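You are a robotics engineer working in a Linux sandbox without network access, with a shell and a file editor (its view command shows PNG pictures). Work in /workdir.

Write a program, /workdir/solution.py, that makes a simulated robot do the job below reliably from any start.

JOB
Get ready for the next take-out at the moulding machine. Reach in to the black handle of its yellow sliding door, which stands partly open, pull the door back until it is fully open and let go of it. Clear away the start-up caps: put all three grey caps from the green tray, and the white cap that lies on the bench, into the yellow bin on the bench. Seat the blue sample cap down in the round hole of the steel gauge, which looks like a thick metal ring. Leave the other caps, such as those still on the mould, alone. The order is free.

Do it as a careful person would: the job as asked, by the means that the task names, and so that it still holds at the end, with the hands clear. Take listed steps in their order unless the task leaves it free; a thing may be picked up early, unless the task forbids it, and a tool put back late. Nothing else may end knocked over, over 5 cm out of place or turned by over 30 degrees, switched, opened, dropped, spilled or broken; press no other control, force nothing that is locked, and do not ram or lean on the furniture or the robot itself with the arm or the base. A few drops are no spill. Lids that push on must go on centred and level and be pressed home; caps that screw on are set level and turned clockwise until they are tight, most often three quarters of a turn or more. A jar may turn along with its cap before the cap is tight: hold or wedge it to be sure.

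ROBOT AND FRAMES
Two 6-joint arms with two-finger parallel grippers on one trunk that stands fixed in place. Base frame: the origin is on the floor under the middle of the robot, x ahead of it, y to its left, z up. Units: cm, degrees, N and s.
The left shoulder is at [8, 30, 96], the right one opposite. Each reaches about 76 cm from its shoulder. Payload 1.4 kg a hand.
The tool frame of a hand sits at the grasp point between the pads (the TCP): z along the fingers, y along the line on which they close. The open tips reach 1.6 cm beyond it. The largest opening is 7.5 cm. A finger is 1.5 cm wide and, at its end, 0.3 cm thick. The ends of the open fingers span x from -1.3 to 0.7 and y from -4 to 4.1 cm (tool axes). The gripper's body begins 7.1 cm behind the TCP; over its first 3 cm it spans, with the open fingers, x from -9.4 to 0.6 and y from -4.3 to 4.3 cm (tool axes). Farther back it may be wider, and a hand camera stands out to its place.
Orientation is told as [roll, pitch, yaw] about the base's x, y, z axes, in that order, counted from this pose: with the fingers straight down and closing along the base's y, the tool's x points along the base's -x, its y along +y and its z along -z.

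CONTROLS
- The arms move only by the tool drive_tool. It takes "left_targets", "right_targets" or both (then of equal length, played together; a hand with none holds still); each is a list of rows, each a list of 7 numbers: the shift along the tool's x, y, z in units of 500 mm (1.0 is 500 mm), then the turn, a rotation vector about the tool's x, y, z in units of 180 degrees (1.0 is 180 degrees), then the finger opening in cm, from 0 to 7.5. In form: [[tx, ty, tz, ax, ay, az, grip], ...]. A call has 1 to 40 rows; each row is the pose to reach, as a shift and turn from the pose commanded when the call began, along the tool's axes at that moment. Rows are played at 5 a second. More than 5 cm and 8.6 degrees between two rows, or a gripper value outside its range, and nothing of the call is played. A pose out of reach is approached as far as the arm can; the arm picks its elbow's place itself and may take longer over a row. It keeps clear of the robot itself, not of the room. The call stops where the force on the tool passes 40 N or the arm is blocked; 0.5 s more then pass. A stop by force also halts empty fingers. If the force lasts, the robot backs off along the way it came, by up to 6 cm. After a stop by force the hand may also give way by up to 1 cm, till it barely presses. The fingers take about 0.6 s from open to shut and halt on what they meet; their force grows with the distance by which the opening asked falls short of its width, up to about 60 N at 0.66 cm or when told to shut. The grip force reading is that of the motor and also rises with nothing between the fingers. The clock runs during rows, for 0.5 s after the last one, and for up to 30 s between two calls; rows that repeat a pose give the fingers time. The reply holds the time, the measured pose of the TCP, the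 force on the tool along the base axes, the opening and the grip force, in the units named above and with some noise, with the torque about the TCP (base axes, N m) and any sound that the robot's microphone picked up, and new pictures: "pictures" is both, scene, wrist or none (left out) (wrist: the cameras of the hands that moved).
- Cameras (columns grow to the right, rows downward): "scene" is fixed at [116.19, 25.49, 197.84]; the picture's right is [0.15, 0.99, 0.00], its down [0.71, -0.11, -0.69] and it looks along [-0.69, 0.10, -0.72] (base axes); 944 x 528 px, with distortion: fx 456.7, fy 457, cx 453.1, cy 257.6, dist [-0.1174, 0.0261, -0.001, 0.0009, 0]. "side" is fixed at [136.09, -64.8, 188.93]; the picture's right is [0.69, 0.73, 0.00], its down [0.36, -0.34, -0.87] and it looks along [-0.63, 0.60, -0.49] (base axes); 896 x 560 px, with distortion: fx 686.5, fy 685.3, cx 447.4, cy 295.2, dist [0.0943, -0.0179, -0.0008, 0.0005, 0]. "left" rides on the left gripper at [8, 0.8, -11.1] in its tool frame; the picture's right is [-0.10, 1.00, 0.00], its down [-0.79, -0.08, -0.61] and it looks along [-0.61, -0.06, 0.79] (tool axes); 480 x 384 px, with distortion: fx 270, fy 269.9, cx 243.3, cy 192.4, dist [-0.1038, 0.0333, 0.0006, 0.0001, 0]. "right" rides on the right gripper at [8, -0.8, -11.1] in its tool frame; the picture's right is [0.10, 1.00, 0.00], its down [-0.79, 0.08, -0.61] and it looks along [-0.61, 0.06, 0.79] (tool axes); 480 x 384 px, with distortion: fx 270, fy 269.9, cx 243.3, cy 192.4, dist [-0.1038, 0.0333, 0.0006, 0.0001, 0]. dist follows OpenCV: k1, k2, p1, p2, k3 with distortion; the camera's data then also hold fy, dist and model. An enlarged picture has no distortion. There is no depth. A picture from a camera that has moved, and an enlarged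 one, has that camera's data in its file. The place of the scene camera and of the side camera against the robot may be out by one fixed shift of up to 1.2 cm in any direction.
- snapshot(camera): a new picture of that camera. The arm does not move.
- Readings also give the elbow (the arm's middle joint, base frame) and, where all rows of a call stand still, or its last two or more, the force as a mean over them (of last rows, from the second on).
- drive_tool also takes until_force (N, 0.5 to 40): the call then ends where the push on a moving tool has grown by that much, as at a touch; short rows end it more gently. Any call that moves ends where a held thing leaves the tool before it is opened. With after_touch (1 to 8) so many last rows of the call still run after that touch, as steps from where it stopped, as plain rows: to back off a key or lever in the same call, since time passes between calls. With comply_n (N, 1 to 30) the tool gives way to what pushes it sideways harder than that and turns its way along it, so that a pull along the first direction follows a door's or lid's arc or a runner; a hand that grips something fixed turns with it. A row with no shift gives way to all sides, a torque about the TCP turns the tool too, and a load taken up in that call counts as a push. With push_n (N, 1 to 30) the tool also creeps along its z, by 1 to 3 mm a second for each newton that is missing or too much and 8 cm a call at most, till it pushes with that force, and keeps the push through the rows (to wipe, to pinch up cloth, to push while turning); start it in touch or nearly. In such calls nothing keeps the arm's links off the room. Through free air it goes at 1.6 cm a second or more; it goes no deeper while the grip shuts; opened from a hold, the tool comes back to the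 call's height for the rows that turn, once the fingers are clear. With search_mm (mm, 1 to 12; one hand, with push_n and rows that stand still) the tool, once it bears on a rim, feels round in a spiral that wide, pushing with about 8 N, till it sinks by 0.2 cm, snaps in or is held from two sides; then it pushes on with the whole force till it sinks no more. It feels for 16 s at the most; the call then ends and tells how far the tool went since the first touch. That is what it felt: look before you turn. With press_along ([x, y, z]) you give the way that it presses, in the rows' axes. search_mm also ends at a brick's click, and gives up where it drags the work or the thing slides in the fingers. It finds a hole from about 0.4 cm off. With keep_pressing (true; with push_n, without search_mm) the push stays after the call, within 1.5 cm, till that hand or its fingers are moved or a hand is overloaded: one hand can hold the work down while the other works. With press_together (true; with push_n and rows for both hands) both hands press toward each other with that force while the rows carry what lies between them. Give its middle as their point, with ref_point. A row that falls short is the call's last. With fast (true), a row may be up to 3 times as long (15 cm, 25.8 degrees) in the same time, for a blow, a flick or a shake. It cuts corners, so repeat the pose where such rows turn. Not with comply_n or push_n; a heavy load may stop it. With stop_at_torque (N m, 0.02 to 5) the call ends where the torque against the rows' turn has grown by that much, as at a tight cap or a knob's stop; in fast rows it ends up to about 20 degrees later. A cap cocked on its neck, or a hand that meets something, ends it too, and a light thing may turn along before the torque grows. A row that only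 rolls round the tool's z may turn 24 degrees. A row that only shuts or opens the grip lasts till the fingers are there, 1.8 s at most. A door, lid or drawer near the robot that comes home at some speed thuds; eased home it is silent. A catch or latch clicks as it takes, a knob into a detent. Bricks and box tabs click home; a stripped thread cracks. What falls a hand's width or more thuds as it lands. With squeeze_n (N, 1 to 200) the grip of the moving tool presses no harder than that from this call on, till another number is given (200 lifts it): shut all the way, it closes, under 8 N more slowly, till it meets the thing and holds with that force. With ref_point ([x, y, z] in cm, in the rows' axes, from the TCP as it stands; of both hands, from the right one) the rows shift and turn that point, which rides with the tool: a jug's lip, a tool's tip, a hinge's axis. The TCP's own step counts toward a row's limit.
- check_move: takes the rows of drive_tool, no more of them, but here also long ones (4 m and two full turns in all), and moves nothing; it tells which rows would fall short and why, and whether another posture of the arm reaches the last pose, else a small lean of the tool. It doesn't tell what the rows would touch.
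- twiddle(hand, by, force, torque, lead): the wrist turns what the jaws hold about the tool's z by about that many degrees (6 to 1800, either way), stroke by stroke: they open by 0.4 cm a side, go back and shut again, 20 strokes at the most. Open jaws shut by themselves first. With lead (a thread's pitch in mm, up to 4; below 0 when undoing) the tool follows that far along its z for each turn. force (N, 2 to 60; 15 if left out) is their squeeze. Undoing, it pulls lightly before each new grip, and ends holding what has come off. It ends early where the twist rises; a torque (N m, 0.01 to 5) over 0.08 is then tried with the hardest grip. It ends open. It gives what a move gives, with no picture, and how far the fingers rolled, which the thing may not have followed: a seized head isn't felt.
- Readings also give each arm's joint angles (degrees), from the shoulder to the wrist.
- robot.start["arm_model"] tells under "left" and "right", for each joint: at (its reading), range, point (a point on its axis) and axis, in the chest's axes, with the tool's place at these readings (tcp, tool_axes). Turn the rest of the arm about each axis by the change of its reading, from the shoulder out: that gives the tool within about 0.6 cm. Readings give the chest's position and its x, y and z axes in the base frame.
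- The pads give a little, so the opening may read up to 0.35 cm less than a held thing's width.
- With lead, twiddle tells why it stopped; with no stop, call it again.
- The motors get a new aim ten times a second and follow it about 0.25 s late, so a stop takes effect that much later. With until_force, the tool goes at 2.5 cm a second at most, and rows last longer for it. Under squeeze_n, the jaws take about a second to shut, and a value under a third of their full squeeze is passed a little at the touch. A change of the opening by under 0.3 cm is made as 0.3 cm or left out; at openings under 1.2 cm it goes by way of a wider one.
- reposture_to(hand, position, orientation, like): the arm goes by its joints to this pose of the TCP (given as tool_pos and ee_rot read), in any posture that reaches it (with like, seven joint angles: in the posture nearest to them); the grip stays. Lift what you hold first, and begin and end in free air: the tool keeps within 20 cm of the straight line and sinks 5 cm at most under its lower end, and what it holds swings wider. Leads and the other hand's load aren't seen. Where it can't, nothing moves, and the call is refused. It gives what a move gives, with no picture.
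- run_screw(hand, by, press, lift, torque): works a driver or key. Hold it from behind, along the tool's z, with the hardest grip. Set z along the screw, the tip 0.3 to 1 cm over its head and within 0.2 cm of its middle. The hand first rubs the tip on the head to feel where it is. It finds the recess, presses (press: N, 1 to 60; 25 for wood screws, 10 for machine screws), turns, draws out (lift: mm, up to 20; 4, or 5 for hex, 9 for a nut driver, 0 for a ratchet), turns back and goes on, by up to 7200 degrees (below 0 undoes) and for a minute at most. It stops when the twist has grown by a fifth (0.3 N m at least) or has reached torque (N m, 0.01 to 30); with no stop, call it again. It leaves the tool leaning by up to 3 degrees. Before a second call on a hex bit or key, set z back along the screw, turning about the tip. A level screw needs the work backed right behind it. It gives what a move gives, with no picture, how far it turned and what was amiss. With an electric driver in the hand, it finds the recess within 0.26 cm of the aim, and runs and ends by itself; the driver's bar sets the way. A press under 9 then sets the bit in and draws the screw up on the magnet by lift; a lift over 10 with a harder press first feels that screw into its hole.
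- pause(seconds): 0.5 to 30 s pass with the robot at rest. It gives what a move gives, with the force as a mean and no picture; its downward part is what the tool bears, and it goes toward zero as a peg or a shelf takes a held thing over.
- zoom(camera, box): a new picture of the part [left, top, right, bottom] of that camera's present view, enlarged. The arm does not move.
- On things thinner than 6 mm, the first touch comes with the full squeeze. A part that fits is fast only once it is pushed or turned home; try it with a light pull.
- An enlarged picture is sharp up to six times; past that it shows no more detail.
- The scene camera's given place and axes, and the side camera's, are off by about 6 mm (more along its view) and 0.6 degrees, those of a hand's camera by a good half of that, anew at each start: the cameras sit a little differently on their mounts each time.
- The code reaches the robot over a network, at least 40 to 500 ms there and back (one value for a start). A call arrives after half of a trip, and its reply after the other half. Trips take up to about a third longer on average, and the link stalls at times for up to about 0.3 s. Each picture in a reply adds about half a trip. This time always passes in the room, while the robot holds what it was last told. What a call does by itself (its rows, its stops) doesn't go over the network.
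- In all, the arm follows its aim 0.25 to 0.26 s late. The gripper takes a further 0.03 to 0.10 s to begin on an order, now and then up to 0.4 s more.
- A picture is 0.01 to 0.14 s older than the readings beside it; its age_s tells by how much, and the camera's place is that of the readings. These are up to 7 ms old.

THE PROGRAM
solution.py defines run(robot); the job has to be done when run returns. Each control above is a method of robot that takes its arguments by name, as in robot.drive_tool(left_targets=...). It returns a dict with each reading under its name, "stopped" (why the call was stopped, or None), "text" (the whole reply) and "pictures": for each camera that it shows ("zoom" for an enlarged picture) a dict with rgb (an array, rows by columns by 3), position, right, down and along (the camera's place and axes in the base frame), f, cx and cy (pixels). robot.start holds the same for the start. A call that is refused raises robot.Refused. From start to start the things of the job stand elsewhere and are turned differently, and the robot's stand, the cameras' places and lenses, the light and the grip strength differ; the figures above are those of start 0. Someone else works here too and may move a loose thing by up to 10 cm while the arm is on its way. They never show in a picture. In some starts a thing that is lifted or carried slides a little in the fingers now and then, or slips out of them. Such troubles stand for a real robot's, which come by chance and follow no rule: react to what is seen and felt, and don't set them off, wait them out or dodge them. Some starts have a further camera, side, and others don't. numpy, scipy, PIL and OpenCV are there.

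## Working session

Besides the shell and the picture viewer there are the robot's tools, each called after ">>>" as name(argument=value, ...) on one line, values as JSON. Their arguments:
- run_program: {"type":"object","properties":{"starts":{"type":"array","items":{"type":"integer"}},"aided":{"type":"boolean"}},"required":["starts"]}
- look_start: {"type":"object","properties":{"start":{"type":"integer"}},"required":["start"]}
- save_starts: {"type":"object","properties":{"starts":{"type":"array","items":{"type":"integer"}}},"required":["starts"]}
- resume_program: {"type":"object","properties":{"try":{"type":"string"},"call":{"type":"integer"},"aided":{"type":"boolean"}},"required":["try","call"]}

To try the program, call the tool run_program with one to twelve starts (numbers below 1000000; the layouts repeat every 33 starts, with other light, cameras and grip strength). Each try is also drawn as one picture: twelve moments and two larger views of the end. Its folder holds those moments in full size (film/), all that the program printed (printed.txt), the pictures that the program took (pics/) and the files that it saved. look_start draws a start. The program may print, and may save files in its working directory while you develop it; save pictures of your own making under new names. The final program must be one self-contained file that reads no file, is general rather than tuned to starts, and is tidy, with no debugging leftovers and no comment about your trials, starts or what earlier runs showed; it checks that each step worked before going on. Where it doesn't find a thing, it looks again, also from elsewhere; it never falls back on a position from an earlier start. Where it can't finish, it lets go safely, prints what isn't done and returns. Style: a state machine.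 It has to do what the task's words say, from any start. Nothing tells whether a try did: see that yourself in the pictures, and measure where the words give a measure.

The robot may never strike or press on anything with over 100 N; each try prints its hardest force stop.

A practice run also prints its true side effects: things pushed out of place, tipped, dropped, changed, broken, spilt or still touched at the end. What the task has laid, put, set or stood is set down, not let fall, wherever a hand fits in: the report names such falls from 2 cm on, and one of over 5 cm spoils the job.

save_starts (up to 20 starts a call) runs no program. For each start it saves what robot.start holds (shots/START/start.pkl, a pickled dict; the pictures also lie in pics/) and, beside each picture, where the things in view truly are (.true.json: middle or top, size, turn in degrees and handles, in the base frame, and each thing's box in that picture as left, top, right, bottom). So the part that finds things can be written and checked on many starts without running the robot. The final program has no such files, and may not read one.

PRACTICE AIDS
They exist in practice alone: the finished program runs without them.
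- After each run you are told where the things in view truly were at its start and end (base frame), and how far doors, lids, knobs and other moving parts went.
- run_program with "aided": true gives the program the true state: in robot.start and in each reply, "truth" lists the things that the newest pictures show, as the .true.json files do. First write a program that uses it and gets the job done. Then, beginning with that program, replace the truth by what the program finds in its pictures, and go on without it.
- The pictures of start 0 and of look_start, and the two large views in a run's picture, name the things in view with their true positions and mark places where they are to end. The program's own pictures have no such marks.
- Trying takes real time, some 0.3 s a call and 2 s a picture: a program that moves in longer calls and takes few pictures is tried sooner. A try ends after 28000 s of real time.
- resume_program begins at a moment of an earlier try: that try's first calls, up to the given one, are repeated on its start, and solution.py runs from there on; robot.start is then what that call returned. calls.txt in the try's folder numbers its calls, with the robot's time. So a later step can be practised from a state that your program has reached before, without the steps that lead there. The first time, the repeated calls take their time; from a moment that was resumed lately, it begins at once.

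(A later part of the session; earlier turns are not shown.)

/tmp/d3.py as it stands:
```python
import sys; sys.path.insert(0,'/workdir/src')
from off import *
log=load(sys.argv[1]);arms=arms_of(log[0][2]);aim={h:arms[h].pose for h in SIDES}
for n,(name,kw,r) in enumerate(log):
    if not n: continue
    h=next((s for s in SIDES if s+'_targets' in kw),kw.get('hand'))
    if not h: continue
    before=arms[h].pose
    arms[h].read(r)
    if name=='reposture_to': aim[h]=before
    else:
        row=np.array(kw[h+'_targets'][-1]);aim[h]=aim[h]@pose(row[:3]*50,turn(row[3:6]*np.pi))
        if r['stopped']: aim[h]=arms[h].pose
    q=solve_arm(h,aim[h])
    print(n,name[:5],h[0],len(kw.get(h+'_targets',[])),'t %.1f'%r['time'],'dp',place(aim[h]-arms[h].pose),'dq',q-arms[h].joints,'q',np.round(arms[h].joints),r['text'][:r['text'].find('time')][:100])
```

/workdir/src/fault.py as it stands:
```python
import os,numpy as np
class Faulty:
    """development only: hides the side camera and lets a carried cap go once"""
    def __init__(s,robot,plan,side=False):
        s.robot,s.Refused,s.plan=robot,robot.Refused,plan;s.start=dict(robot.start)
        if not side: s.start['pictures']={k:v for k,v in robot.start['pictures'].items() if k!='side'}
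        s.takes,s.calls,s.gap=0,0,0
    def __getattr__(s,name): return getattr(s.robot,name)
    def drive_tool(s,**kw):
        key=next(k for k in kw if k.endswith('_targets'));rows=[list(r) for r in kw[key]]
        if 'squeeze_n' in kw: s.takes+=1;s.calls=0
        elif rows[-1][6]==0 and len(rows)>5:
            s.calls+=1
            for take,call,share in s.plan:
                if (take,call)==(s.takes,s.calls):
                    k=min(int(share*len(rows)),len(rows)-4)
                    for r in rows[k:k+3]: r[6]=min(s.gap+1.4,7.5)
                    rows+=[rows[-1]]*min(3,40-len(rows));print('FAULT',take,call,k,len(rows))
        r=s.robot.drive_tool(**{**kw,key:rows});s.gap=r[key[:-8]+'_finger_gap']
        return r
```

```bash
cd /workdir; cat parts/1_geometry.py; cat parts/4_scene.py | head -150
```

```text
"""Get the moulding machine ready for the next take-out.

The robot pulls the sliding door fully open, sets the start-up caps down in the
yellow bin and seats the blue sample cap in the gauge.  One Kalman filter holds
the places of the things together with the errors of the hands and cameras, and
every picture updates it.  Grasps and ways are searched against a model of the
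arm, and a state machine (class Job) runs the steps and checks each of them.

Units: cm, N and s; joint angles and headings in degrees, other turns in radians.
Poses are 4 x 4 matrices, and most functions take whole stacks of them.
"""
from collections import Counter
from functools import lru_cache
from itertools import combinations, product
from typing import NamedTuple

import cv2
import numpy as np
from scipy.spatial import ConvexHull
from scipy.spatial.transform import Rotation

SIDES = ("left", "right")
UP = np.array([0.0, 0.0, 1.0])
BENCH = 74.0                                # height of the bench top
WORK_AREA = (22.0, 88.0, -40.0, 72.0)       # x and y limits of where things are sought


# ----------------------------------------------------------------------------- poses

def pose(position=(0, 0, 0), axes=np.eye(3)):
    position, axes = np.asarray(position, float), np.asarray(axes, float)
    T = np.zeros(np.broadcast_shapes(position.shape[:-1], axes.shape[:-2]) + (4, 4))
    T[..., :3, :3], T[..., :3, 3], T[..., 3, 3] = axes, position, 1
    return T


def place(T):
    return T[..., :3, 3]


def axes(T):
    return T[..., :3, :3]


def inverse(T):
    back = np.swapaxes(axes(T), -1, -2)
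    return pose(-(back @ place(T)[..., None])[..., 0], back)


def carry(T, points):
    """Rows of points, taken from the frame T into its parent's frame."""
    return points @ np.swapaxes(axes(T), -1, -2) + place(T)[..., None, :]


def turn(vector):
    return Rotation.from_rotvec(vector).as_matrix()


def turn_between(A, B):
    """The rotation vector, in A's axes, that turns A into B."""
    return Rotation.from_matrix(np.swapaxes(axes(A), -1, -2) @ axes(B)).as_rotvec()


def spin(axis, degrees):
    """Rotation matrices about the x (0), y (1) or z (2) axis."""
    angle = np.radians(degrees)
    i, j = (axis + 1) % 3, (axis + 2) % 3
    R = np.zeros(np.shape(angle) + (3, 3))
    R[..., axis, axis], R[..., i, i], R[..., j, j] = 1, np.cos(angle), np.cos(angle)
    R[..., j, i], R[..., i, j] = np.sin(angle), -np.sin(angle)
    return R


def shifted(T, by):
    return pose(place(T) + by, axes(T))


def between(A, B, shares):
    """Poses on the straight way from A to B."""
    shares = np.asarray(shares, float)[:, None]
    return pose(place(A) + shares * (place(B) - place(A)), axes(A) @ turn(shares * turn_between(A, B)))


def length(vectors):
    return np.linalg.norm(vectors, axis=-1)


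def tilt(T):
    """How far a frame's z axis is from upright, in degrees."""
    return np.degrees(np.arccos(np.clip(T[..., 2, 2], -1, 1)))


# ----------------------------------------------------------------------------- the arm's build

FINGERS_DOWN = np.diag([-1.0, 1.0, -1.0])
SHOULDER = {"left": np.array([6.0, 30.0, 96.0]), "right": np.array([6.0, -30.0, 96.0])}
SHOULDER_OFFSET, UPPER_ARM, FOREARM, WRIST, HAND, HAND_OFFSET = 2.0, 26.40, 25.22, 7.40, 16.63, 4.40
FOREARM_BEND = 13.76
JOINT_LOW = np.array([-148.0, -88.0, 16.0, -86.0, -88.0, -118.0])
JOINT_HIGH = np.array([148.0, 118.0, 175.0, 86.0, 88.0, 118.0])
WIDEST = 7.5


def hand_axes(heading, lean):
    """Tool axes with a level closing line and the fingers leaning forward from straight down."""
    return spin(2, heading) @ spin(1, -np.asarray(lean)) @ FINGERS_DOWN


def solve_arm(side, T):
    """Joint angles (base, shoulder, elbow, pitch, swing, roll) for tool poses; out of reach the elbow passes its limit."""
    wrist = place(T) - HAND * T[..., :3, 2] - HAND_OFFSET * T[..., :3, 0] - SHOULDER[side]
    base = np.degrees(np.arctan2(wrist[..., 1], wrist[..., 0]))
    R = spin(2, -base) @ axes(T)
    pitch = (np.degrees(np.arctan2(R[..., 0, 2], R[..., 2, 2])) + 70) % 360 - 70
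    swing = np.degrees(np.arcsin(np.clip(R[..., 1, 2], -1, 1)))
    R = spin(1, -pitch) @ R
    roll = np.degrees(np.arctan2(-R[..., 0, 1], R[..., 0, 0]))
    out = length(wrist[..., :2]) - SHOULDER_OFFSET - WRIST * np.sin(np.radians(pitch))
    up = wrist[..., 2] - WRIST * np.cos(np.radians(pitch))
    cosine = (out ** 2 + up ** 2 - UPPER_ARM ** 2 - FOREARM ** 2) / (2 * UPPER_ARM * FOREARM)
    bend, excess = np.arccos(np.clip(cosine, -1, 1)), np.degrees(np.sqrt(2 * np.maximum(cosine - 1, 0)))
    shoulder = np.degrees(np.arctan2(out, up) - np.arctan2(FOREARM * np.sin(bend), UPPER_ARM + FOREARM * np.cos(bend)))
    elbow = np.degrees(bend) + FOREARM_BEND
    return np.stack([base, shoulder, elbow - excess, pitch - shoulder - elbow, swing, roll], -1)


def joint_room(q):
    """Degrees left to the nearest joint limit.  Near the straight arm, each cm of spare reach counts as 5 degrees."""
    room, bend = np.minimum(q - JOINT_LOW, JOINT_HIGH - q), q[..., 2] - FOREARM_BEND
    room[..., 2] = np.minimum(bend * np.abs(bend) / 100, JOINT_HIGH[2] - q[..., 2])
    return room.min(-1)


def tool_pose(side, q):
    """The tool pose for joint angles."""
    base, shoulder, elbow, pitch, swing, roll = np.moveaxis(q, -1, 0)
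    slopes = np.radians(np.stack([shoulder, shoulder + elbow - FOREARM_BEND, shoulder + elbow + pitch], -1))
    out, up = (part(slopes) @ (UPPER_ARM, FOREARM, WRIST) for part in (np.sin, np.cos))
    plane = spin(2, base)
    R = plane @ spin(1, shoulder + elbow + pitch) @ spin(0, -swing) @ spin(2, roll)
    hinge = SHOULDER[side] + (SHOULDER_OFFSET + out)[..., None] * plane[..., 0] + up[..., None] * UP
    return pose(hinge + HAND * R[..., 2] + HAND_OFFSET * R[..., 0], R)


def link_balls(side, q):
    """The centres of balls that cover the arm's links."""
    base, shoulder, elbow, pitch = np.moveaxis(q, -1, 0)[:4]
    plane = spin(2, base)

    def along(angle):
        return (plane @ spin(1, angle))[..., 2]

    root = SHOULDER[side] + SHOULDER_OFFSET * plane[..., 0]
    middle = root + UPPER_ARM * along(shoulder)
    knee = middle + 7.5 * along(shoulder + elbow - 55)
    wrist = middle + FOREARM * along(shoulder + elbow - FOREARM_BEND)
    hinge = wrist + WRIST * along(shoulder + elbow + pitch)
    links = ((root, middle, 6), (knee, wrist, 6), (wrist, hinge, 2), (hinge, hinge + 6 * axes(tool_pose(side, q))[..., 2], 3))
    balls = [a + (b - a) * (k + 1) / n for a, b, n in links for k in range(n)]
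    return np.stack(balls + [root, knee, hinge - 5 * along(shoulder + elbow + pitch + 90)], -2)


LINK_RADIUS = np.array([4.5] * 13 + [4.0, 3.5, 3.5, 3.5] + [5.5, 4.5, 4.5])


def block(xs, ys, zs):
    return np.array([(x, y, z) for x in xs for y in ys for z in zs], float)


def hand_parts(gap, camera=False):
    """The gripper as convex pieces, each given by its corners in the tool frame."""
    g = gap / 2
    sections = [block((0.7, back), (g, g + thick), (z,)) for z, back, thick in
                ((1.6, -0.4, 0.25), (-1.0, -3.0, 0.67), (-3.2, -5.2, 1.56), (-4.8, -9.3, 2.25), (-6.0, -9.3, 2.4))]
    finger = [np.vstack(pair) for pair in zip(sections, sections[1:])]
    wide = max(g + 2.4, 4.6)
    parts = finger + [part * (1, -1, 1) for part in finger]
    parts += [block((0.7, -9.4), (-wide, wide), (-5.6, -7.0)), block((0.3, -9.4), (-4.6, 4.6), (-7.0, -8.3)),
              block((-1.5, -7.3), (-3.2, 3.2), (-8.3, -14.0))]
    if camera:
        parts += [block((7.0, 10.2), (-2.4, 2.4), (-9.8, -13.5)), block((-1.5, 7.0), (-1.6, 1.6), (-9.8, -12.6))]
    return parts


@lru_cache(maxsize=None)
def hand_points(gap):
    """Points spread over the gripper and its camera, for testing clearances."""
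    points = np.vstack([part for part in hand_parts(gap, camera=True)] +
                       [np.linspace(a, b, int(length(b - a) / 0.4) + 2)
                        for part in hand_parts(gap, camera=True) for a, b in combinations(part, 2)])
    cell = np.where(points[:, 2:] > -1.1, 0.5, np.where(points[:, 2:] > -6.1, 1.1, 1.8))
    return points[np.unique(np.c_[np.round(points / cell), cell], axis=0, return_index=True)[1]]


# ----------------------------------------------------------------------------- shapes of the things

RIM, FOOT, DARK, PAINT = range(4)


class Edges:
    """Points on the visible edges of a shape, each with its direction, outward normal, band width and kind."""

    def __init__(self, rows):
        rows = np.vstack(rows)
        self.points, self.tangents, self.normals = rows[:, 0:3], rows[:, 3:6], rows[:, 6:9]
        self.widths, self.kinds = rows[:, 9], rows[:, 10].astype(int)


class Vessel(Edges):
    """An open vessel with upright walls, whose plan is a rounded rectangle or a circle."""

    def __init__(self, half, corner, wall, height, floor, count, lines):
        self.half, self.corner, self.wall, self.height, self.floor = np.array(half), corner, wall, height, floor
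        self.round = corner == half[0]
        self.plan, self.outward = self.outline(count)
        super().__init__([np.c_[self.plan - inset * self.outward + z * UP, np.cross(UP, self.outward), self.outward,
                                np.tile((width, kind), (count, 1))] for inset, z, width, kind in lines])

    def outline(self, count):
        normals = spin(2, np.arange(0.5, 361))[..., 0]
        points = np.sign(normals) * np.r_[self.half - self.corner, 0] + self.corner * normals
        way = np.r_[0, np.cumsum(length(np.diff(points, axis=0)))]
        at = (np.arange(count) + 0.5) * way[-1] / count
        return [np.stack([np.interp(at, way, column) for column in table.T], 1) for table in (points, normals)]

    def beyond(self, points):
        """How far points lie outside the outer wall, seen from above."""
        x = np.abs(points[..., 0]) - (self.half[0] - self.corner)
        y = np.abs(points[..., 1]) - (self.half[1] - self.corner)
        return np.hypot(np.maximum(x, 0), np.maximum(y, 0)) + np.minimum(np.maximum(x, y), 0) - self.corner

    def aside(self, points):
        """Distance, seen from above, of points from the wall of a box or from the whole of a round thing."""
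        beyond = self.beyond(points)
        return beyond if self.round else np.abs(beyond + self.wall / 2) - self.wall / 2

    def clearance(self, points):
        aside, above = self.aside(points), points[..., 2] - self.height
        return np.hypot(np.maximum(aside, 0), np.maximum(above, 0)) + np.minimum(np.maximum(aside, above), 0)


CAP = Vessel((2.85, 2.85), 2.85, 0.2, 2.6, 0.15, 48, [(0.11, 2.6, 0.12, RIM), (0.03, 0.05, 0, FOOT)])
GAUGE = Vessel((4.6, 4.6), 4.6, 1.7, 2.0, 0.45, 56, [(0.06, 1.97, 0, RIM), (1.62, 1.97, 0, RIM), (0, 0.05, 0, FOOT)])
TRAY = Vessel((14.73, 10.76), 1.39, 0.6, 3.5, 0.4, 120, [(0.3, 3.5, 0.6, RIM), (0.23, 0.1, 0, FOOT)])
BIN = Vessel((10.18, 8.21), 1.35, 0.6, 10.0, 0.4, 96, [(0.3, 10.0, 0.6, RIM), (0.2, 0.1, 0, FOOT)])
CAP_POINTS = np.vstack([CAP.plan[::3], CAP.plan[::3] + CAP.height * UP, CAP.plan[::6] / 2])
MIDDLE = CAP.height / 2 * UP[None]


def finger_edges(gap):
    """The outlines of the two fingers as the hand's camera sees them."""
    g, rows = gap / 2, []
    depths = np.linspace(1.3, -4.6, 14)
    thickness = np.interp(-depths, (-1.5, -0.5, 1.0, 2.5, 4.0, 5.0), (0.235, 0.424, 0.669, 1.26, 1.9, 2.3))
    lines = [(np.c_[np.full(14, 0.7), g + thickness, depths], (0, 1, 0)),
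             (np.linspace((-0.6, g - 0.063, 1.3), (-5.0, g + 0.261, -3.1), 14), (0, -1, 0)),
             (np.linspace((0.7, g + 0.12, 1.5), (0.7, g + 0.18, 1.5), 3), (0, 0, 1))]
    for points, normal in lines:
        tangents = np.gradient(points, axis=0)
        row = np.c_[points, tangents / length(tangents)[:, None], np.tile((*normal, 0, DARK), (len(points), 1))]
        rows += [row, row * ((1, -1, 1) * 3 + (1, 1))]
    return Edges(rows)


# ----------------------------------------------------------------------------- what is where

GOOD_FIT, SURE_FIT = 0.58, 0.7          # enough to follow a thing, and enough to believe in a new one
CAP_SPACING = 4.8                       # two caps that seem closer than this do not stand side by side
SHAPES = {"tray": TRAY, "bin": BIN, "gauge": GAUGE}
BALL = np.vstack([np.eye(3), -np.eye(3), block((-0.6, 0.6), (-0.6, 0.6), (-0.6, 0.6))])


class Find(NamedTuple):
    """Where a shape appears in a picture, whether that is sure, and how well it fits."""
    pose: np.ndarray
    sure: bool
    score: float


class Scene:
    """The things on the bench and the true poses of hands and cameras, as the pictures show them."""

    def __init__(self, start, arms):
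        self.belief, self.arms, self.things, self.held = Belief(), arms, [], None
        self.door = Door(self.belief)
        self.hands = {side: Hand(self.belief, arms[side]) for side in SIDES}
        self.cameras = {}
        for name, picture in start["pictures"].items():
            if name in SIDES:
                mount = inverse(arms[name].pose) @ camera_pose(picture)
                self.cameras[name] = Frame(self.belief, mount, 0.3, 0.35, parent=self.hands[name])
            else:
                self.cameras[name] = Frame(self.belief, camera_pose(picture), 0.9, 0.5)
        self.trial = Thing(self.belief, "trial", CAP, pose())
        self.calibrated, self.most_in_bin = set(), 0
        self.decoys = []        # places where a close look has shown no cap, whatever the fixed cameras see there

    def all(self, kind):
        return [thing for thing in self.things if thing.kind == kind and not thing.lost]

    def one(self, kind):
        return next(iter(self.all(kind)), None)

    def standing(self):
        return [thing for thing in self.things if not thing.lost]

    def floor_at(self, point):
        """The height at which a cap stands at this place."""
        under = [thing for thing in self.all("tray") + self.all("bin") + self.all("gauge")
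                 if thing.holds(point, -thing.shape.wall - 1.0)]
        return BENCH + (under[0].shape.floor if under else 0.0)

    def perched(self, point):
        """Whether a cap at this place would be in or on the gauge or on a wall, so that its height and tilt are open."""
        return any(thing.shape.aside(carry(inverse(thing.pose), point[None]))[0] < CAP.corner - 0.6
                   for thing in self.all("tray") + self.all("gauge"))

    def sample_rise(self):
        """How far the blue cap stands above the floor of the gauge's hole; infinite unless it is in the hole."""
        gauge, blue = self.one("gauge"), self.one("blue")
        if not (gauge and blue and length((blue.place - gauge.place)[:2]) < 0.6 and tilt(blue.pose) < 7):
            return np.inf
        rise = blue.place[2] - gauge.place[2] - GAUGE.floor
        return rise if rise < GAUGE.height - GAUGE.floor - 0.5 else np.inf

    def view(self, name, picture):
        """Wrap a new picture and mask the robot in it."""
        view = View(picture, self.cameras[name])
        if name in SIDES:
            self.arms[name].note(camera_pose(picture) @ inverse(self.cameras[name].nominal))
            self.hands[name].forget_play()
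            if name not in self.calibrated and "dist" in picture:
                self.calibrate(name, view)
        for side, hand in self.hands.items():
            for part in hand_parts(hand.arm.gap, camera=side != name):
                view.hide(carry(hand.pose, part), 0.2 if side == name else 1.5)
            if side != name:
                for centre, radius in zip(hand.links_at(hand.arm.joints), LINK_RADIUS):
                    view.hide(centre + radius * BALL, 1.0)
        return view

    def calibrate(self, side, view):
        """Find how the camera sits on the hand, from the outlines of the fingers."""
        self.trial.kind, self.trial.shape = "fingers", finger_edges(self.arms[side].gap)
        self.trial.reset(pose(), parent=self.hands[side])
        fit = Fit(view, [self.trial]).refine(18)
        if fit.quality[self.trial] > 0.65:
            fit.keep()
            self.calibrated.add(side)
        else:
            fit.undo()

    def observe(self, view, focus=None):
        """Update everything from a view.  The place of the thing in focus is taken from this view alone."""
        eye = view.camera.pose
        area = np.array(WORK_AREA)
        if view.camera.parent:
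            reach = min(45.0, 3.2 * (eye[2, 3] - BENCH))
            area = np.clip(np.repeat(place(eye)[:2], 2) + reach * np.array([-1, 1, -1, 1]),
                           np.repeat(area[0::2], 2), np.repeat(area[1::2], 2))
        area[3] = min(area[3], self.door.wall - 2)
        for thing in self.things:
            thing.seen = False
        if self.held:
            self.observe_held(view)
        if focus:
            focus.loosen((0.7, 0.7, 0), (0, 0, 0 if focus.shape.round else 2))
        self.observe_boxes(view, area)
        if min(area[1] - area[0], area[3] - area[2]) > 10:
            self.observe_rounds(view, area)

    def observe_held(self, view):
        """Fit the cap in the hand, which may have slid there, and then mask it."""
        cap = self.held
        if view.camera.parent is cap.parent:
            cap.loosen((0.3, 0.1, 0.3), (4, 8, 0))
            fit = Fit(view, [cap]).refine(20)
            cap.seen = fit.quality[cap] > GOOD_FIT and fit.share[cap] > 0.3
            fit.keep() if cap.seen else fit.undo()
        view.hide(carry(cap.pose, CAP_POINTS), 0.15 if cap.seen else 0.8)

    def observe_boxes(self, view, area):
        sightings = {}
        for kind, shape in (("tray", TRAY), ("bin", BIN)):
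            if view.camera.pose[2, 3] > BENCH + shape.height + 14 and (T := find_box(view, shape, COLOURS[kind], area)) is not None:
                self.claim(view, kind, [T], sightings)
        self.absorb(view, sightings, self.all("tray") + self.all("bin"))

    def claim(self, view, kind, guesses, sightings):
        """Take the best find at rough poses for the only thing of its kind, unless that plainly stands elsewhere."""
        finds = [self.confirm(view, kind, T) for T in guesses + [thing.pose for thing in self.all(kind)]]
        find = max(filter(None, finds), key=lambda find: find.score, default=None)
        thing = next((thing for thing in self.things if thing.kind == kind), None)
        if find and find.sure and not thing:
            thing = self.add(kind, find.pose)
        if find and thing and length(thing.place - place(find.pose)) < (3.5 if not find.sure else 99 if thing.lost else 15):
            flipped = axes(find.pose)[:, 0] @ axes(thing.pose)[:, 0] < 0
            sightings[thing] = find._replace(pose=find.pose @ pose(axes=spin(2, 180 * flipped)))

    def observe_rounds(self, view, area):
        gauges, caps = find_rounds(view, area)
        sightings, finds, binned, taken = {}, [], [], [] if view.camera.parent else list(self.decoys)
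        gauges = [xy for xy in gauges if not any(box.holds((*xy, 0), 2.0) for box in self.all("tray") + self.all("bin"))]
        self.claim(view, "gauge", [pose((*xy, BENCH)) for xy in gauges[:3]], sightings)
        rings = [place(find.pose) for find in sightings.values()] or [gauge.place for gauge in self.all("gauge")]
        caps = [pose((*xy, self.floor_at((*xy, 0)))) for xy in caps] + [cap.pose for cap in self.all("plain") + self.all("blue")]
        caps = [self.confirm(view, cap_colour(view, T) or "plain", T) for T in caps + [pose(at + GAUGE.floor * UP) for at in rings]]
        for find in sorted(filter(None, caps), key=lambda find: -find.score):
            at, colour = place(find.pose), cap_colour(view, find.pose)
            if colour and all(length(at - other) > CAP_SPACING for other in taken + rings * (colour == "plain")):
                taken.append(at)
                if colour == "plain" and any(box.holds(at) for box in self.all("bin")):
```

```bash
cd /workdir; cat tr.sh; ./tr.sh 029_start240 60 68 260 | head -60; python3 /tmp/d3.py 029_start240 2>&1 | sed -n 58,72p
```

```text
#!/bin/bash
# tr.sh run from to : compact trace
awk -v a=${2:-0} -v b=${3:-9999} '$1>=a && $1<=b' /workdir/runs/$1/trace.txt | sed -E 's/ (tra|bin|gau|blu|pla)\([-0-9.]+,[-0-9.]+\)/ \1/g; s/ +/ /g; s/\| lost \[\]//' | cut -c1-${4:-190}
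 61 168 look tra bin*(76.0,-20.6)err(-0.08,0.16)  inbin 0 held True [0.31 2.66 1.41] tilt 3
 63 174 look bin*(76.3,-20.5)err(0.17,0.26)  inbin 1 held True [0.33 2.67 1.35] tilt 42
 64 178 SETBACK other caps are in the way in the bin [ 77.63 -23.7 83.61] gap 0.3
 64 178 recover right
 65 180 ! stopped in row 6 (right hand): the force on the tool passed its limit at 40 N (the readings are from after the stop); the commanded pose is now the measured one 
 66 184 deliver right
81 drive r 2 t 220.2 dp [-0.11  0.17  0.08] dq [ 0.19 -0.29  0.35 -0.11  0.16 -0.35] q [ 11.  50.  82.  21.   6. -15.] 
82 drive r 2 t 221.4 dp [ 0.01 -0.03  0.14] dq [-0.07 -0.15 -0.08  0.23  0.16 -0.21] q [ 11.  50.  83.  21.   6. -15.] 
83 drive r 5 t 223.8 dp [ 0.11 -0.04  0.13] dq [-0.05 -0.11 -0.05 -0.08  0.01 -0.17] q [ 11.  50.  83.  21.   6. -15.] 
84 drive r 7 t 225.8 dp [ 0.41  0.09  1.14] dq [ 0.02 -1.03 -0.57  0.39 -0.01 -0.02] q [ 11.  46.  80.  28.   6. -15.] 
85 drive r 8 t 229.4 dp [ 0.09 -0.25 -0.34] dq [-0.2   0.9  -1.08  0.76 -0.32  0.47] q [ 8. 47. 52. 41. -0. -2.] 
87 drive r 19 t 236.2 dp [ 0.19 -0.15 -0.29] dq [-0.12  0.45 -0.14 -0.32 -0.15  0.55] q [  7.  57.  42.  36.   0.  72.] 
89 drive r 16 t 241.3 dp [-0.22  0.01 -1.15] dq [ 0.04  0.85  0.49 -0.52 -0.04 -0.07] q [ 7. 67. 44. 29. -0. 72.] 
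90 drive r 4 t 243.0 dp [ 0.01  0.04 -0.46] dq [ 0.06  0.75 -0.61  0.15 -0.12 -0.1 ] q [  7.  67.  45.  29.   0.  72.] 
91 drive r 17 t 247.0 dp [ 0.01  0.05  1.45] dq [-0.05 -1.32  0.08 -0.01  0.31  0.38] q [  7.  57.  42.  36.   0.  72.] 
93 drive r 31 t 255.2 dp [-0.24  0.18 -0.12] dq [-0.07 -0.59  0.68  0.05 -0.04 -0.25] q [-50. -10.  79.  60.  -0.  -0.] 
96 drive l 14 t 261.6 dp [-0.08  0.15 -0.54] dq [ 0.19  0.55  0.43 -0.53  0.23 -0.65] q [  2.  17. 105.  30.   8. -17.] 
98 drive l 14 t 266.4 dp [ 0.31  0.12 -0.3 ] dq [ 0.04  0.86 -0.57 -0.46  0.43 -0.59] q [ -1.  40.  95.  19.  36. -51.] 
100 drive l 10 t 269.6 dp [-0.26  0.03 -0.69] dq [-0.03  0.86  0.08 -0.13  0.25 -0.64] q [ -1.  46.  96.  11.  37. -52.] 
101 drive l 5 t 272.0 dp [-0.26  0.02 -0.54] dq [ 0.    0.71 -0.18  0.4   0.06 -0.26] q [ -1.  46.  96.  11.  37. -52.] 
102 drive l 7 t 274.0 dp [ 0.38  0.05  1.02] dq [ 0.09 -1.07 -0.38  0.3  -0.04 -0.03] q [ -1.  41.  94.  18.  37. -52.] 
```

```bash
cd /workdir; sed -n 150,300p parts/4_scene.py; cat parts/3_door.py; ls runs | tail -20
```

```text
                if colour == "plain" and any(box.holds(at) for box in self.all("bin")):
                    binned.append(at)
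                else:
                    finds.append((colour, find))
        self.pair_caps(view, finds, sightings)
        self.absorb(view, sightings, self.all("gauge") + self.all("plain") + self.all("blue"))
        self.note_binned(view, binned)

    def pair_caps(self, view, finds, sightings):
        """Tell which known cap each find is: the one at its place, else one that has left its place, else a new one."""
        def at_its_place(cap, colour, find):
            return length(cap.place - place(find.pose)) < 2.8

        def has_left(cap, colour, find):
            return cap.kind == colour and find.sure and (
                cap.lost or length(cap.place - place(find.pose)) < 15 and self.in_plain_sight(view, cap))

        for matches in (at_its_place, has_left):
            while pairs := [(length(cap.place - place(find.pose)), k, n)
                            for k, (colour, find) in enumerate(finds) for n, cap in enumerate(self.things)
                            if cap.kind in ("plain", "blue") and cap not in sightings and matches(cap, colour, find)]:
                _, k, n = min(pairs)
                colour, sightings[self.things[n]] = finds.pop(k)
                if colour == "blue":            # glare can hide the blue, but nothing feigns it
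                    self.things[n].kind = colour
        for colour, find in finds:
            if find.sure:
                sightings[self.add(colour, find.pose)] = find

    def note_binned(self, view, places):
        """Move the caps known to be in the bin, each at its height, to where caps seem to stand on the bin's floor."""
        def at_height_of(cap, at):
            sight = place(view.camera.pose) - at - CAP.height * UP
            return at + sight * (cap.place[2] - at[2]) / sight[2]

        caps = self.all("binned")
        self.most_in_bin = max(self.most_in_bin, len(places))
        while places and caps:
            _, k, n = min((length(cap.place - at_height_of(cap, at)), k, n)
                          for k, at in enumerate(places) for n, cap in enumerate(caps))
            cap = caps.pop(n)
            self.leave_in_bin(cap, at_height_of(cap, places.pop(k)))
        for at in places:
            self.leave_in_bin(self.add("binned", pose(at)), at)

    def leave_in_bin(self, cap, at):
        """A cap is in the bin at this place.  Caps that overlap there are taken to be piled in the order they came."""
        box, earlier = self.one("bin"), []
        cap.kind, cap.lost = "binned", False
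        for each in self.all("binned"):
            xy = (at if each is cap else each.place)[:2]
            tops = [under[2] + CAP.height for under in earlier if length(under[:2] - xy) < CAP_SPACING]
            earlier.append(np.r_[xy, max(tops, default=BENCH + BIN.floor)])
            each.reset(inverse(box.pose) @ pose(earlier[-1]), parent=box)

    def take(self, cap, side, aside):
        """A hand has shut on a cap, which now lies so far aside along the closing line."""
        hand = self.hands[side].pose
        own = inverse(hand) @ pose(cap.place, spin(2, np.degrees(np.arctan2(-hand[0, 1], hand[1, 1]))))
        own[1, 3] = aside
        cap.reset(own, parent=self.hands[side])
        self.things.remove(cap)
        self.held = cap

    def let_go(self, side):
        """The cap has left the hand; it is expected right below."""
        cap, self.held = self.held, None
        middle = carry(self.hands[side].pose @ cap.own, MIDDLE)[0]
        self.things.append(cap)
        self.put(cap, pose(middle), 1.0)
        return cap

    def add(self, kind, T):
        thing = Thing(self.belief, kind, SHAPES.get(kind, CAP), T)
        self.things.append(thing)
        self.put(thing, T, 3.0)
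        return thing

    def put(self, thing, T, spread):
        """Forget where a thing was: it stands at about this pose."""
        heading = 0.0 if thing.shape.round else np.degrees(np.arctan2(T[1, 0], T[0, 0]))
        height = self.floor_at(place(T)) if thing.shape is CAP else BENCH
        thing.reset(pose((T[0, 3], T[1, 3], height), spin(2, heading)),
                    (spread, spread, 0.05), (0, 0, 0 if thing.shape.round else 3 * spread))
        if thing.shape is CAP and self.perched(place(T)):
            thing.loosen((0, 0, 1.2), (10, 10, 0))
        thing.lost = False

    def in_plain_sight(self, view, thing):
        """Whether this view would surely show the thing at its place."""
        sight = place(view.camera.pose) - thing.place - thing.shape.height * UP
        rim = visible_edges(view, thing, self.standing())[thing.shape.kinds == RIM]
        return sight[2] > 0.35 * length(sight) and rim.mean() > (0.75 if thing.shape.round else 0.45)

    def confirm(self, view, kind, T):
        """Fit a thing of this kind to the edges near a rough pose; None if it does not fit."""
        shape = SHAPES.get(kind, CAP)
        sight = place(view.camera.pose) - place(T) - shape.height * UP
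        if sight[2] < 0.27 * length(sight):
            return None
        self.trial.kind, self.trial.shape = kind, shape
        self.trial.reset(T, (1.0, 1.0, 0.15), (0, 0, 0 if shape.round else 3))
        if shape is CAP and self.perched(place(T)):
            self.trial.loosen((0, 0, 1.2), (10, 10, 0))
        reach = np.clip((0.3 if shape.round else 0.8) * view.scale(place(T)), 1, 12)
        others = [thing for thing in self.standing() if thing.shape is not shape and thing.shape.height >= shape.height]
        fit = Fit(view, [self.trial], others).refine(reach, 4)
        seen = inverse(view.camera.pose) @ self.trial.pose
        fit.undo()
        quality, share = fit.quality[self.trial], fit.share[self.trial] / (1.0 if shape.round else 0.7)
        if quality < GOOD_FIT or share < 0.45:
            return None
        sure = quality > SURE_FIT and share > 0.7 and sight[2] > 0.5 * length(sight)
        return Find(view.camera.pose @ seen, sure, quality + 0.5 * fit.footing[self.trial])

    def absorb(self, view, sightings, expected):
        """Fit the sighted things, and the others expected in view, all together with the camera."""
        fresh = set()
        for thing, find in list(sightings.items()):
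            fit = Fit(view, [thing]).seed({thing: find.pose})
            moved = fit.surprise() > 16
            fit.undo()
            if thing.lost or moved and find.sure:
                self.put(thing, find.pose, 3.0)
                fresh.add(thing)
            elif moved:
                del sightings[thing]
        things = list(sightings) + [thing for thing in expected if thing not in sightings]
        while things:
            fit = Fit(view, things, self.standing())
            seeds = {thing: find.pose for thing, find in sightings.items() if thing in things}
            fit = fit.seed(seeds).refine(5, 5) if seeds else fit.refine(25)
            poor = [thing for thing in things if fit.quality[thing] < GOOD_FIT or fit.share[thing] < 0.2]
            if not any(fit.share[thing] for thing in poor):
                fit.keep()
                things = [thing for thing in things if thing not in poor]
                break
            fit.undo()
            for thing in poor:
                if thing in sightings and sightings[thing].sure and thing not in fresh:
                    self.put(thing, sightings[thing].pose, 3.0)
                    fresh.add(thing)
                else:
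                    things.remove(thing)
        for thing in things:
            thing.seen = True
            thing.witnesses.add(view.camera)
        for thing in expected:
            if not thing.seen and thing not in sightings and self.in_plain_sight(view, thing):
                thing.lost = True


# ----------------------------------------------------------------------------- the door

class Door(Frame):
    """The sliding door.  Its frame has the base's axes and lies in the middle of the handle's bar."""

    HEIGHT = 122.2                                      # of the bar's middle above the floor
    FACE, FRONT, WINDOW = 5.1, 6.3, -10.8               # y of the yellow face; x of its front edge and of the window
    BOTTOM, SILL, LINTEL = -39.6, -13.0, 35.6           # z of the door's lower edge and of the window's edges
    HANDLE = np.array([[0, FACE, -11.6], [0, 0, -8.4], [0, 0, 8.4], [0, FACE, 11.6]])
    RADIUS, THICKNESS = 1.55, 0.4
    RANGE = (5.0, 33.0, HEIGHT - 2.5), (90.0, 80.0, HEIGHT + 2.5)
    WALL = 3.0                                          # y beyond which everything counts as machine

    def __init__(self, belief):
        super().__init__(belief, pose(self.RANGE[1]))
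        self.shape, self.found = None, False

    @property
    def wall(self):
        return self.place[1] + self.WALL

    @classmethod
    def borders(cls, step):
        """Points along the borders of the yellow face, and their outward normals."""
        lines = (((cls.FRONT, cls.BOTTOM + 2), (cls.FRONT, cls.LINTEL), (1, 0)),
                 ((cls.WINDOW, cls.SILL + 2), (cls.WINDOW, cls.LINTEL - 2), (-1, 0)),
                 ((cls.WINDOW - 2, cls.SILL), (cls.WINDOW - 25, cls.SILL), (0, 1)),
                 ((cls.WINDOW - 2, cls.LINTEL), (cls.WINDOW - 15, cls.LINTEL), (0, -1)),
                 ((cls.FRONT - 2, cls.BOTTOM), (cls.FRONT - 17, cls.BOTTOM), (0, -1)))
        rows = np.vstack([np.linspace((*a, *normal), (*b, *normal), int(length(np.subtract(b, a)) / step) + 1)
                          for a, b, normal in lines])
        return np.insert(rows[:, :2], 1, cls.FACE, 1), np.insert(rows[:, 2:], 1, 0, 1)

    @classmethod
    def spine(cls, step):
        """Points along the middle of the handle, and its direction at each."""
        pieces = [(np.linspace(a, b, int(length(b - a) / step) + 2)[1:-1], (b - a) / length(b - a))
                  for a, b in zip(cls.HANDLE, cls.HANDLE[1:])]
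        return np.vstack([points for points, _ in pieces]), np.vstack([points * 0 + way for points, way in pieces])

    def outline(self, eye):
        """The edges of the yellow paint, as seen from a point in the door's frame."""
        points, normals = self.borders(1.2)
        points[:, 1] += self.THICKNESS * (((eye - points) * normals).sum(1) > 0)
        sight = (eye - points) / length(eye - points)[:, None]
        spine, along = self.spine(0.7)
        open_view = length(np.cross(spine - points[:, None], sight[:, None])).min(1) > self.RADIUS + 0.5
        rows = [np.c_[points, np.cross(normals, (0, 1, 0)), normals][open_view]]
        aside = np.cross(along, eye - spine)
        aside /= length(aside)[:, None]
        for normals in (aside, -aside):
            points = spine - self.RADIUS * normals
            behind = eye + (points - eye) * ((self.FACE - eye[1]) / (points[:, 1] - eye[1]))[:, None]
            sight = (eye - points) / length(eye - points)[:, None]
            alone = length(np.cross(spine - points[:, None], sight[:, None])).min(1) > self.RADIUS - 0.1
            rows.append(np.c_[points, along, normals][alone & (behind[:, 0] < self.FRONT - 0.4) & (behind[:, 0] > self.WINDOW + 0.4)])
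        rows = np.vstack(rows)
        return Edges([np.c_[rows, np.tile((0, PAINT), (len(rows), 1))]])

    def seek(self, view):
        """The handle's place at which the picture best shows the door's pattern of yellow; None if it does not."""
        paint = tint(view.image, "yellow") * ramp(view.image.max(-1), 50, 90) * 2 - 1
        layers = np.dstack([cv2.GaussianBlur(paint, (0, 0), 1.5) * view.free, view.free])
        (points, normals), spine = self.borders(4.0), self.spine(1.5)[0]
        probes = np.vstack([points + k * normals for k in (-0.6, -1.5, -4.0, 0.6, 1.8, 4.5)] + [spine])
        signs = np.r_[np.repeat((1, 1, 1, -1, -1, -1), len(points)), np.full(len(spine), -3)]

        def cost(places):
            seen = sample(layers, view.project(places[:, None] + probes))
            return -(seen[..., 0] @ signs) / np.maximum(seen[..., 1] @ np.abs(signs) + 20, 130)

        at, least = search(cost, *self.RANGE, 4800, 7)
        return at if least < -0.45 else None

    def fit(self, view, least):
        """Follow the edges from the present pose; tells whether they fit, with at least this share of them in view."""
        fit = Fit(view, [self])
        for reach in (2.5, 1.0):
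            self.shape = self.outline(place(view.camera.pose) - self.place)
            fit.refine(reach * view.scale(self.place), 4)
        good = fit.quality[self] > 0.68 and fit.share[self] > least
        fit.keep() if good else fit.undo()
        return good

    def observe(self, view):
        """Find the door in a picture of a hand's camera, first where it was; tells whether it is seen."""
        self.loosen(1.0)
        if self.found and self.fit(view, 0.15):
            return True
        at, last = self.seek(view), self.pose
        if at is not None:
            self.reset(pose(at), 6.0)
            if self.fit(view, 0.25):
                self.found = True
                return True
            self.reset(last, 1.0)
        return False

    def clearance(self, points):
        """Distance of points from the machine's side and from the handle."""
        x, y, z = np.moveaxis(points - self.place.astype(points.dtype), -1, 0)
        handle = np.sqrt(x ** 2 + np.minimum(y, 0) ** 2 + np.maximum(np.abs(z) - 11, 0) ** 2) - self.RADIUS
        return np.minimum(self.WALL - y, handle)
028_start157
028_start161
028_start174
028_start190
028_start44
028_start48
028_start55
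028_start62
029_start200
029_start207
029_start220
029_start223
029_start226
029_start227
029_start233
029_start240
029_start256
029_start259
029_start260
029_start273
```

```bash
cd /workdir; cat runs/029_start240/calls.txt | sed -n 58,72p | cut -c1-400; cat /tmp/d3.py; python3 /tmp/d3.py 029_start240 2>&1 | awk '$1>=58 && $1<=72'; ls runs/029_start240 runs/029_start240/pics | head -60
```

```text
58 164.5 s drive_tool
59 165.8 s drive_tool
60 168.0 s drive_tool
61 168.2 s snapshot
62 173.5 s drive_tool
63 173.6 s snapshot
64 178.2 s drive_tool
65 179.8 s drive_tool
66 183.5 s drive_tool
67 184.4 s reposture_to
68 187.4 s drive_tool
69 187.5 s snapshot
70 192.6 s drive_tool
71 192.7 s snapshot
72 197.1 s drive_tool
import sys; sys.path.insert(0,'/workdir/src')
from off import *
log=load(sys.argv[1]);arms=arms_of(log[0][2]);aim={h:arms[h].pose for h in SIDES}
for n,(name,kw,r) in enumerate(log):
    if not n: continue
    h=next((s for s in SIDES if s+'_targets' in kw),kw.get('hand'))
    if not h: continue
    before=arms[h].pose
    arms[h].read(r)
    if name=='reposture_to': aim[h]=before
    else:
        row=np.array(kw[h+'_targets'][-1]);aim[h]=aim[h]@pose(row[:3]*50,turn(row[3:6]*np.pi))
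        if r['stopped']: aim[h]=arms[h].pose
    q=solve_arm(h,aim[h])
    print(n,name[:5],h[0],len(kw.get(h+'_targets',[])),'t %.1f'%r['time'],'dp',place(aim[h]-arms[h].pose),'dq',q-arms[h].joints,'q',np.round(arms[h].joints),r['text'][:r['text'].find('time')][:100])
58 drive r 7 t 164.5 dp [ 0.44  0.08  1.4 ] dq [-0.05 -1.3  -0.34  0.17 -0.08  0.07] q [20. 47. 84.  9. -1. -1.] 
59 drive r 3 t 165.8 dp [ 0.39  0.03  1.23] dq [-0.09 -1.08 -0.38  0.09 -0.05  0.04] q [20. 44. 82. 14. -1. -1.] 
60 drive r 8 t 168.0 dp [ 0.12 -0.24 -0.34] dq [-0.27  0.58 -0.38  0.08  0.07 -0.05] q [ 8. 47. 52. 41. -1. -1.] 
62 drive r 12 t 173.5 dp [-0.    0.28 -0.24] dq [ 0.31  0.52 -0.54  0.2  -0.36 -0.2 ] q [ 10.  67.  34.  18. -15. -41.] 
64 drive r 16 t 178.2 dp [-1.33 -0.06 -3.68] dq [ 0.1   1.06  2.63  1.47  0.2   0.05] q [ 10.  83.  19.  18. -14. -40.] 
65 drive r 10 t 179.8 dp [ 0.  0.  0.] dq [ 0.  0.  0.  0.  0.  0.] q [ 10.  84.  24.  18. -14. -40.] 
66 drive r 15 t 183.5 dp [ 0.06  0.15  0.77] dq [ 0.19 -1.15  1.45 -1.52 -0.32 -0.24] q [ 11.  68.  36.  16. -15. -41.] 
67 repos r 0 t 184.4 dp [-0.03  0.08 -0.05] dq [ 0.06 -0.15  0.42 -0.27  0.03 -0.02] q [ 10.  68.  36.  16. -15. -41.] 
68 drive r 12 t 187.4 dp [-0.14 -0.12  0.89] dq [-0.17 -1.07  0.15  0.33  0.25  0.08] q [ 9. 47. 51. 42. -1. -0.] 
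70 drive r 8 t 192.6 dp [ 0.11 -0.33 -0.43] dq [-0.24  0.68 -0.48  0.01 -0.08 -0.28] q [  7.  64.  36.  19.  -4. -21.] 
72 drive r 17 t 197.1 dp [-0.05 -0.17 -0.64] dq [-0.15  1.16 -1.3   0.75  0.01  0.12] q [  6.  77.  33.  16.  -3. -22.] 
runs/029_start240:
calls.txt
film
film.png
log.pkl
ov
pics
printed.txt
solution.py
trace.txt

runs/029_start240/pics:
000_left.json
000_left.png
000_right.json
000_right.png
000_scene.json
000_scene.png
000_side.json
000_side.png
007_left.json
007_left.png
010_left.json
010_left.png
012_left.json
012_left.png
023_left.json
023_left.png
032_right.json
032_right.png
034_right.json
034_right.png
041_right.json
041_right.png
043_right.json
043_right.png
049_right.json
049_right.png
052_right.json
052_right.png
054_right.json
054_right.png
061_right.json
061_right.png
063_right.json
063_right.png
068_right.json
068_right.png
071_right.json
071_right.png
073_right.json
073_right.png
080_right.json
080_right.png
083_right.json
083_right.png
090_right.json
090_right.png
092_right.json
092_right.png
```

View /workdir/runs/029_start240/pics/063_right.png

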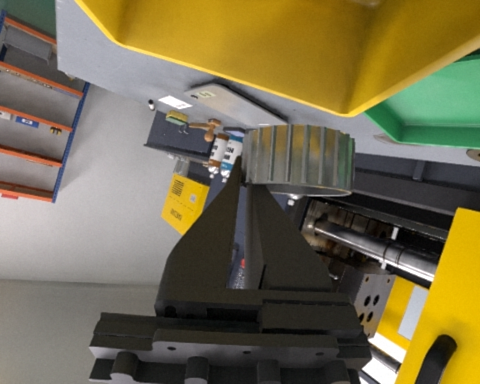

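```bash
cd /workdir; cat /tmp/d6.py; cat /tmp/sol_full.py; cat /tmp/sol_fault.py; cat runs/029_start240/printed.txt | tail -30
```

```text
import sys; sys.path.insert(0,'/workdir/src')
from off import *
for run in sys.argv[1:]:
    log=load(run);print(run);last=None
    for l in open(f'/workdir/runs/{run}/trace.txt'):
        if 'release' in l: print('  ',l.strip()[:130])
    for n,(name,kw,r) in enumerate(log):
        tr=r.get('truth')
        if not tr: continue
        b=[x for x in tr if x['name']=='yellow regrind bin']
        if not b: continue
        c=np.array(b[0]['centre'])
        s=[(np.round(x['centre'],1).tolist(),x.get('tilt')) for x in tr if x['name']=='ribbed cap' and length(np.array(x['centre'])[:2]-c[:2])<10 and x['centre'][2]<83]
        if s!=last and s: print('   ',n,c[:2],s)
        last=s
import sys; sys.path.insert(0,'/workdir/src')
from rec import traced
def run(robot): traced(robot)
import sys,os;sys.path.insert(0,'/workdir/src')
from rec import traced
from fault import Faulty
PLANS={67:[(1,1,.8),(6,1,.8)],69:[(2,2,.5),(6,2,.5)],70:[(1,3,.5),(6,3,.6)],71:[(4,2,.3),(6,4,.3)],72:[(3,2,.8),(6,2,.9)],73:[(1,2,.2),(6,3,.9)],
       74:[(2,3,.2),(6,2,.2)],76:[(4,3,.8),(5,3,.5)],77:[(1,2,.6),(2,2,.6)],78:[(5,3,.3)],79:[(3,4,.2),(5,4,.6)],81:[(4,1,.9),(6,5,.2)]}
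def run(robot):
    traced(Faulty(robot,PLANS[int(os.getcwd().split('start')[-1])]))
Setback in deliver: other caps are in the way in the bin
```

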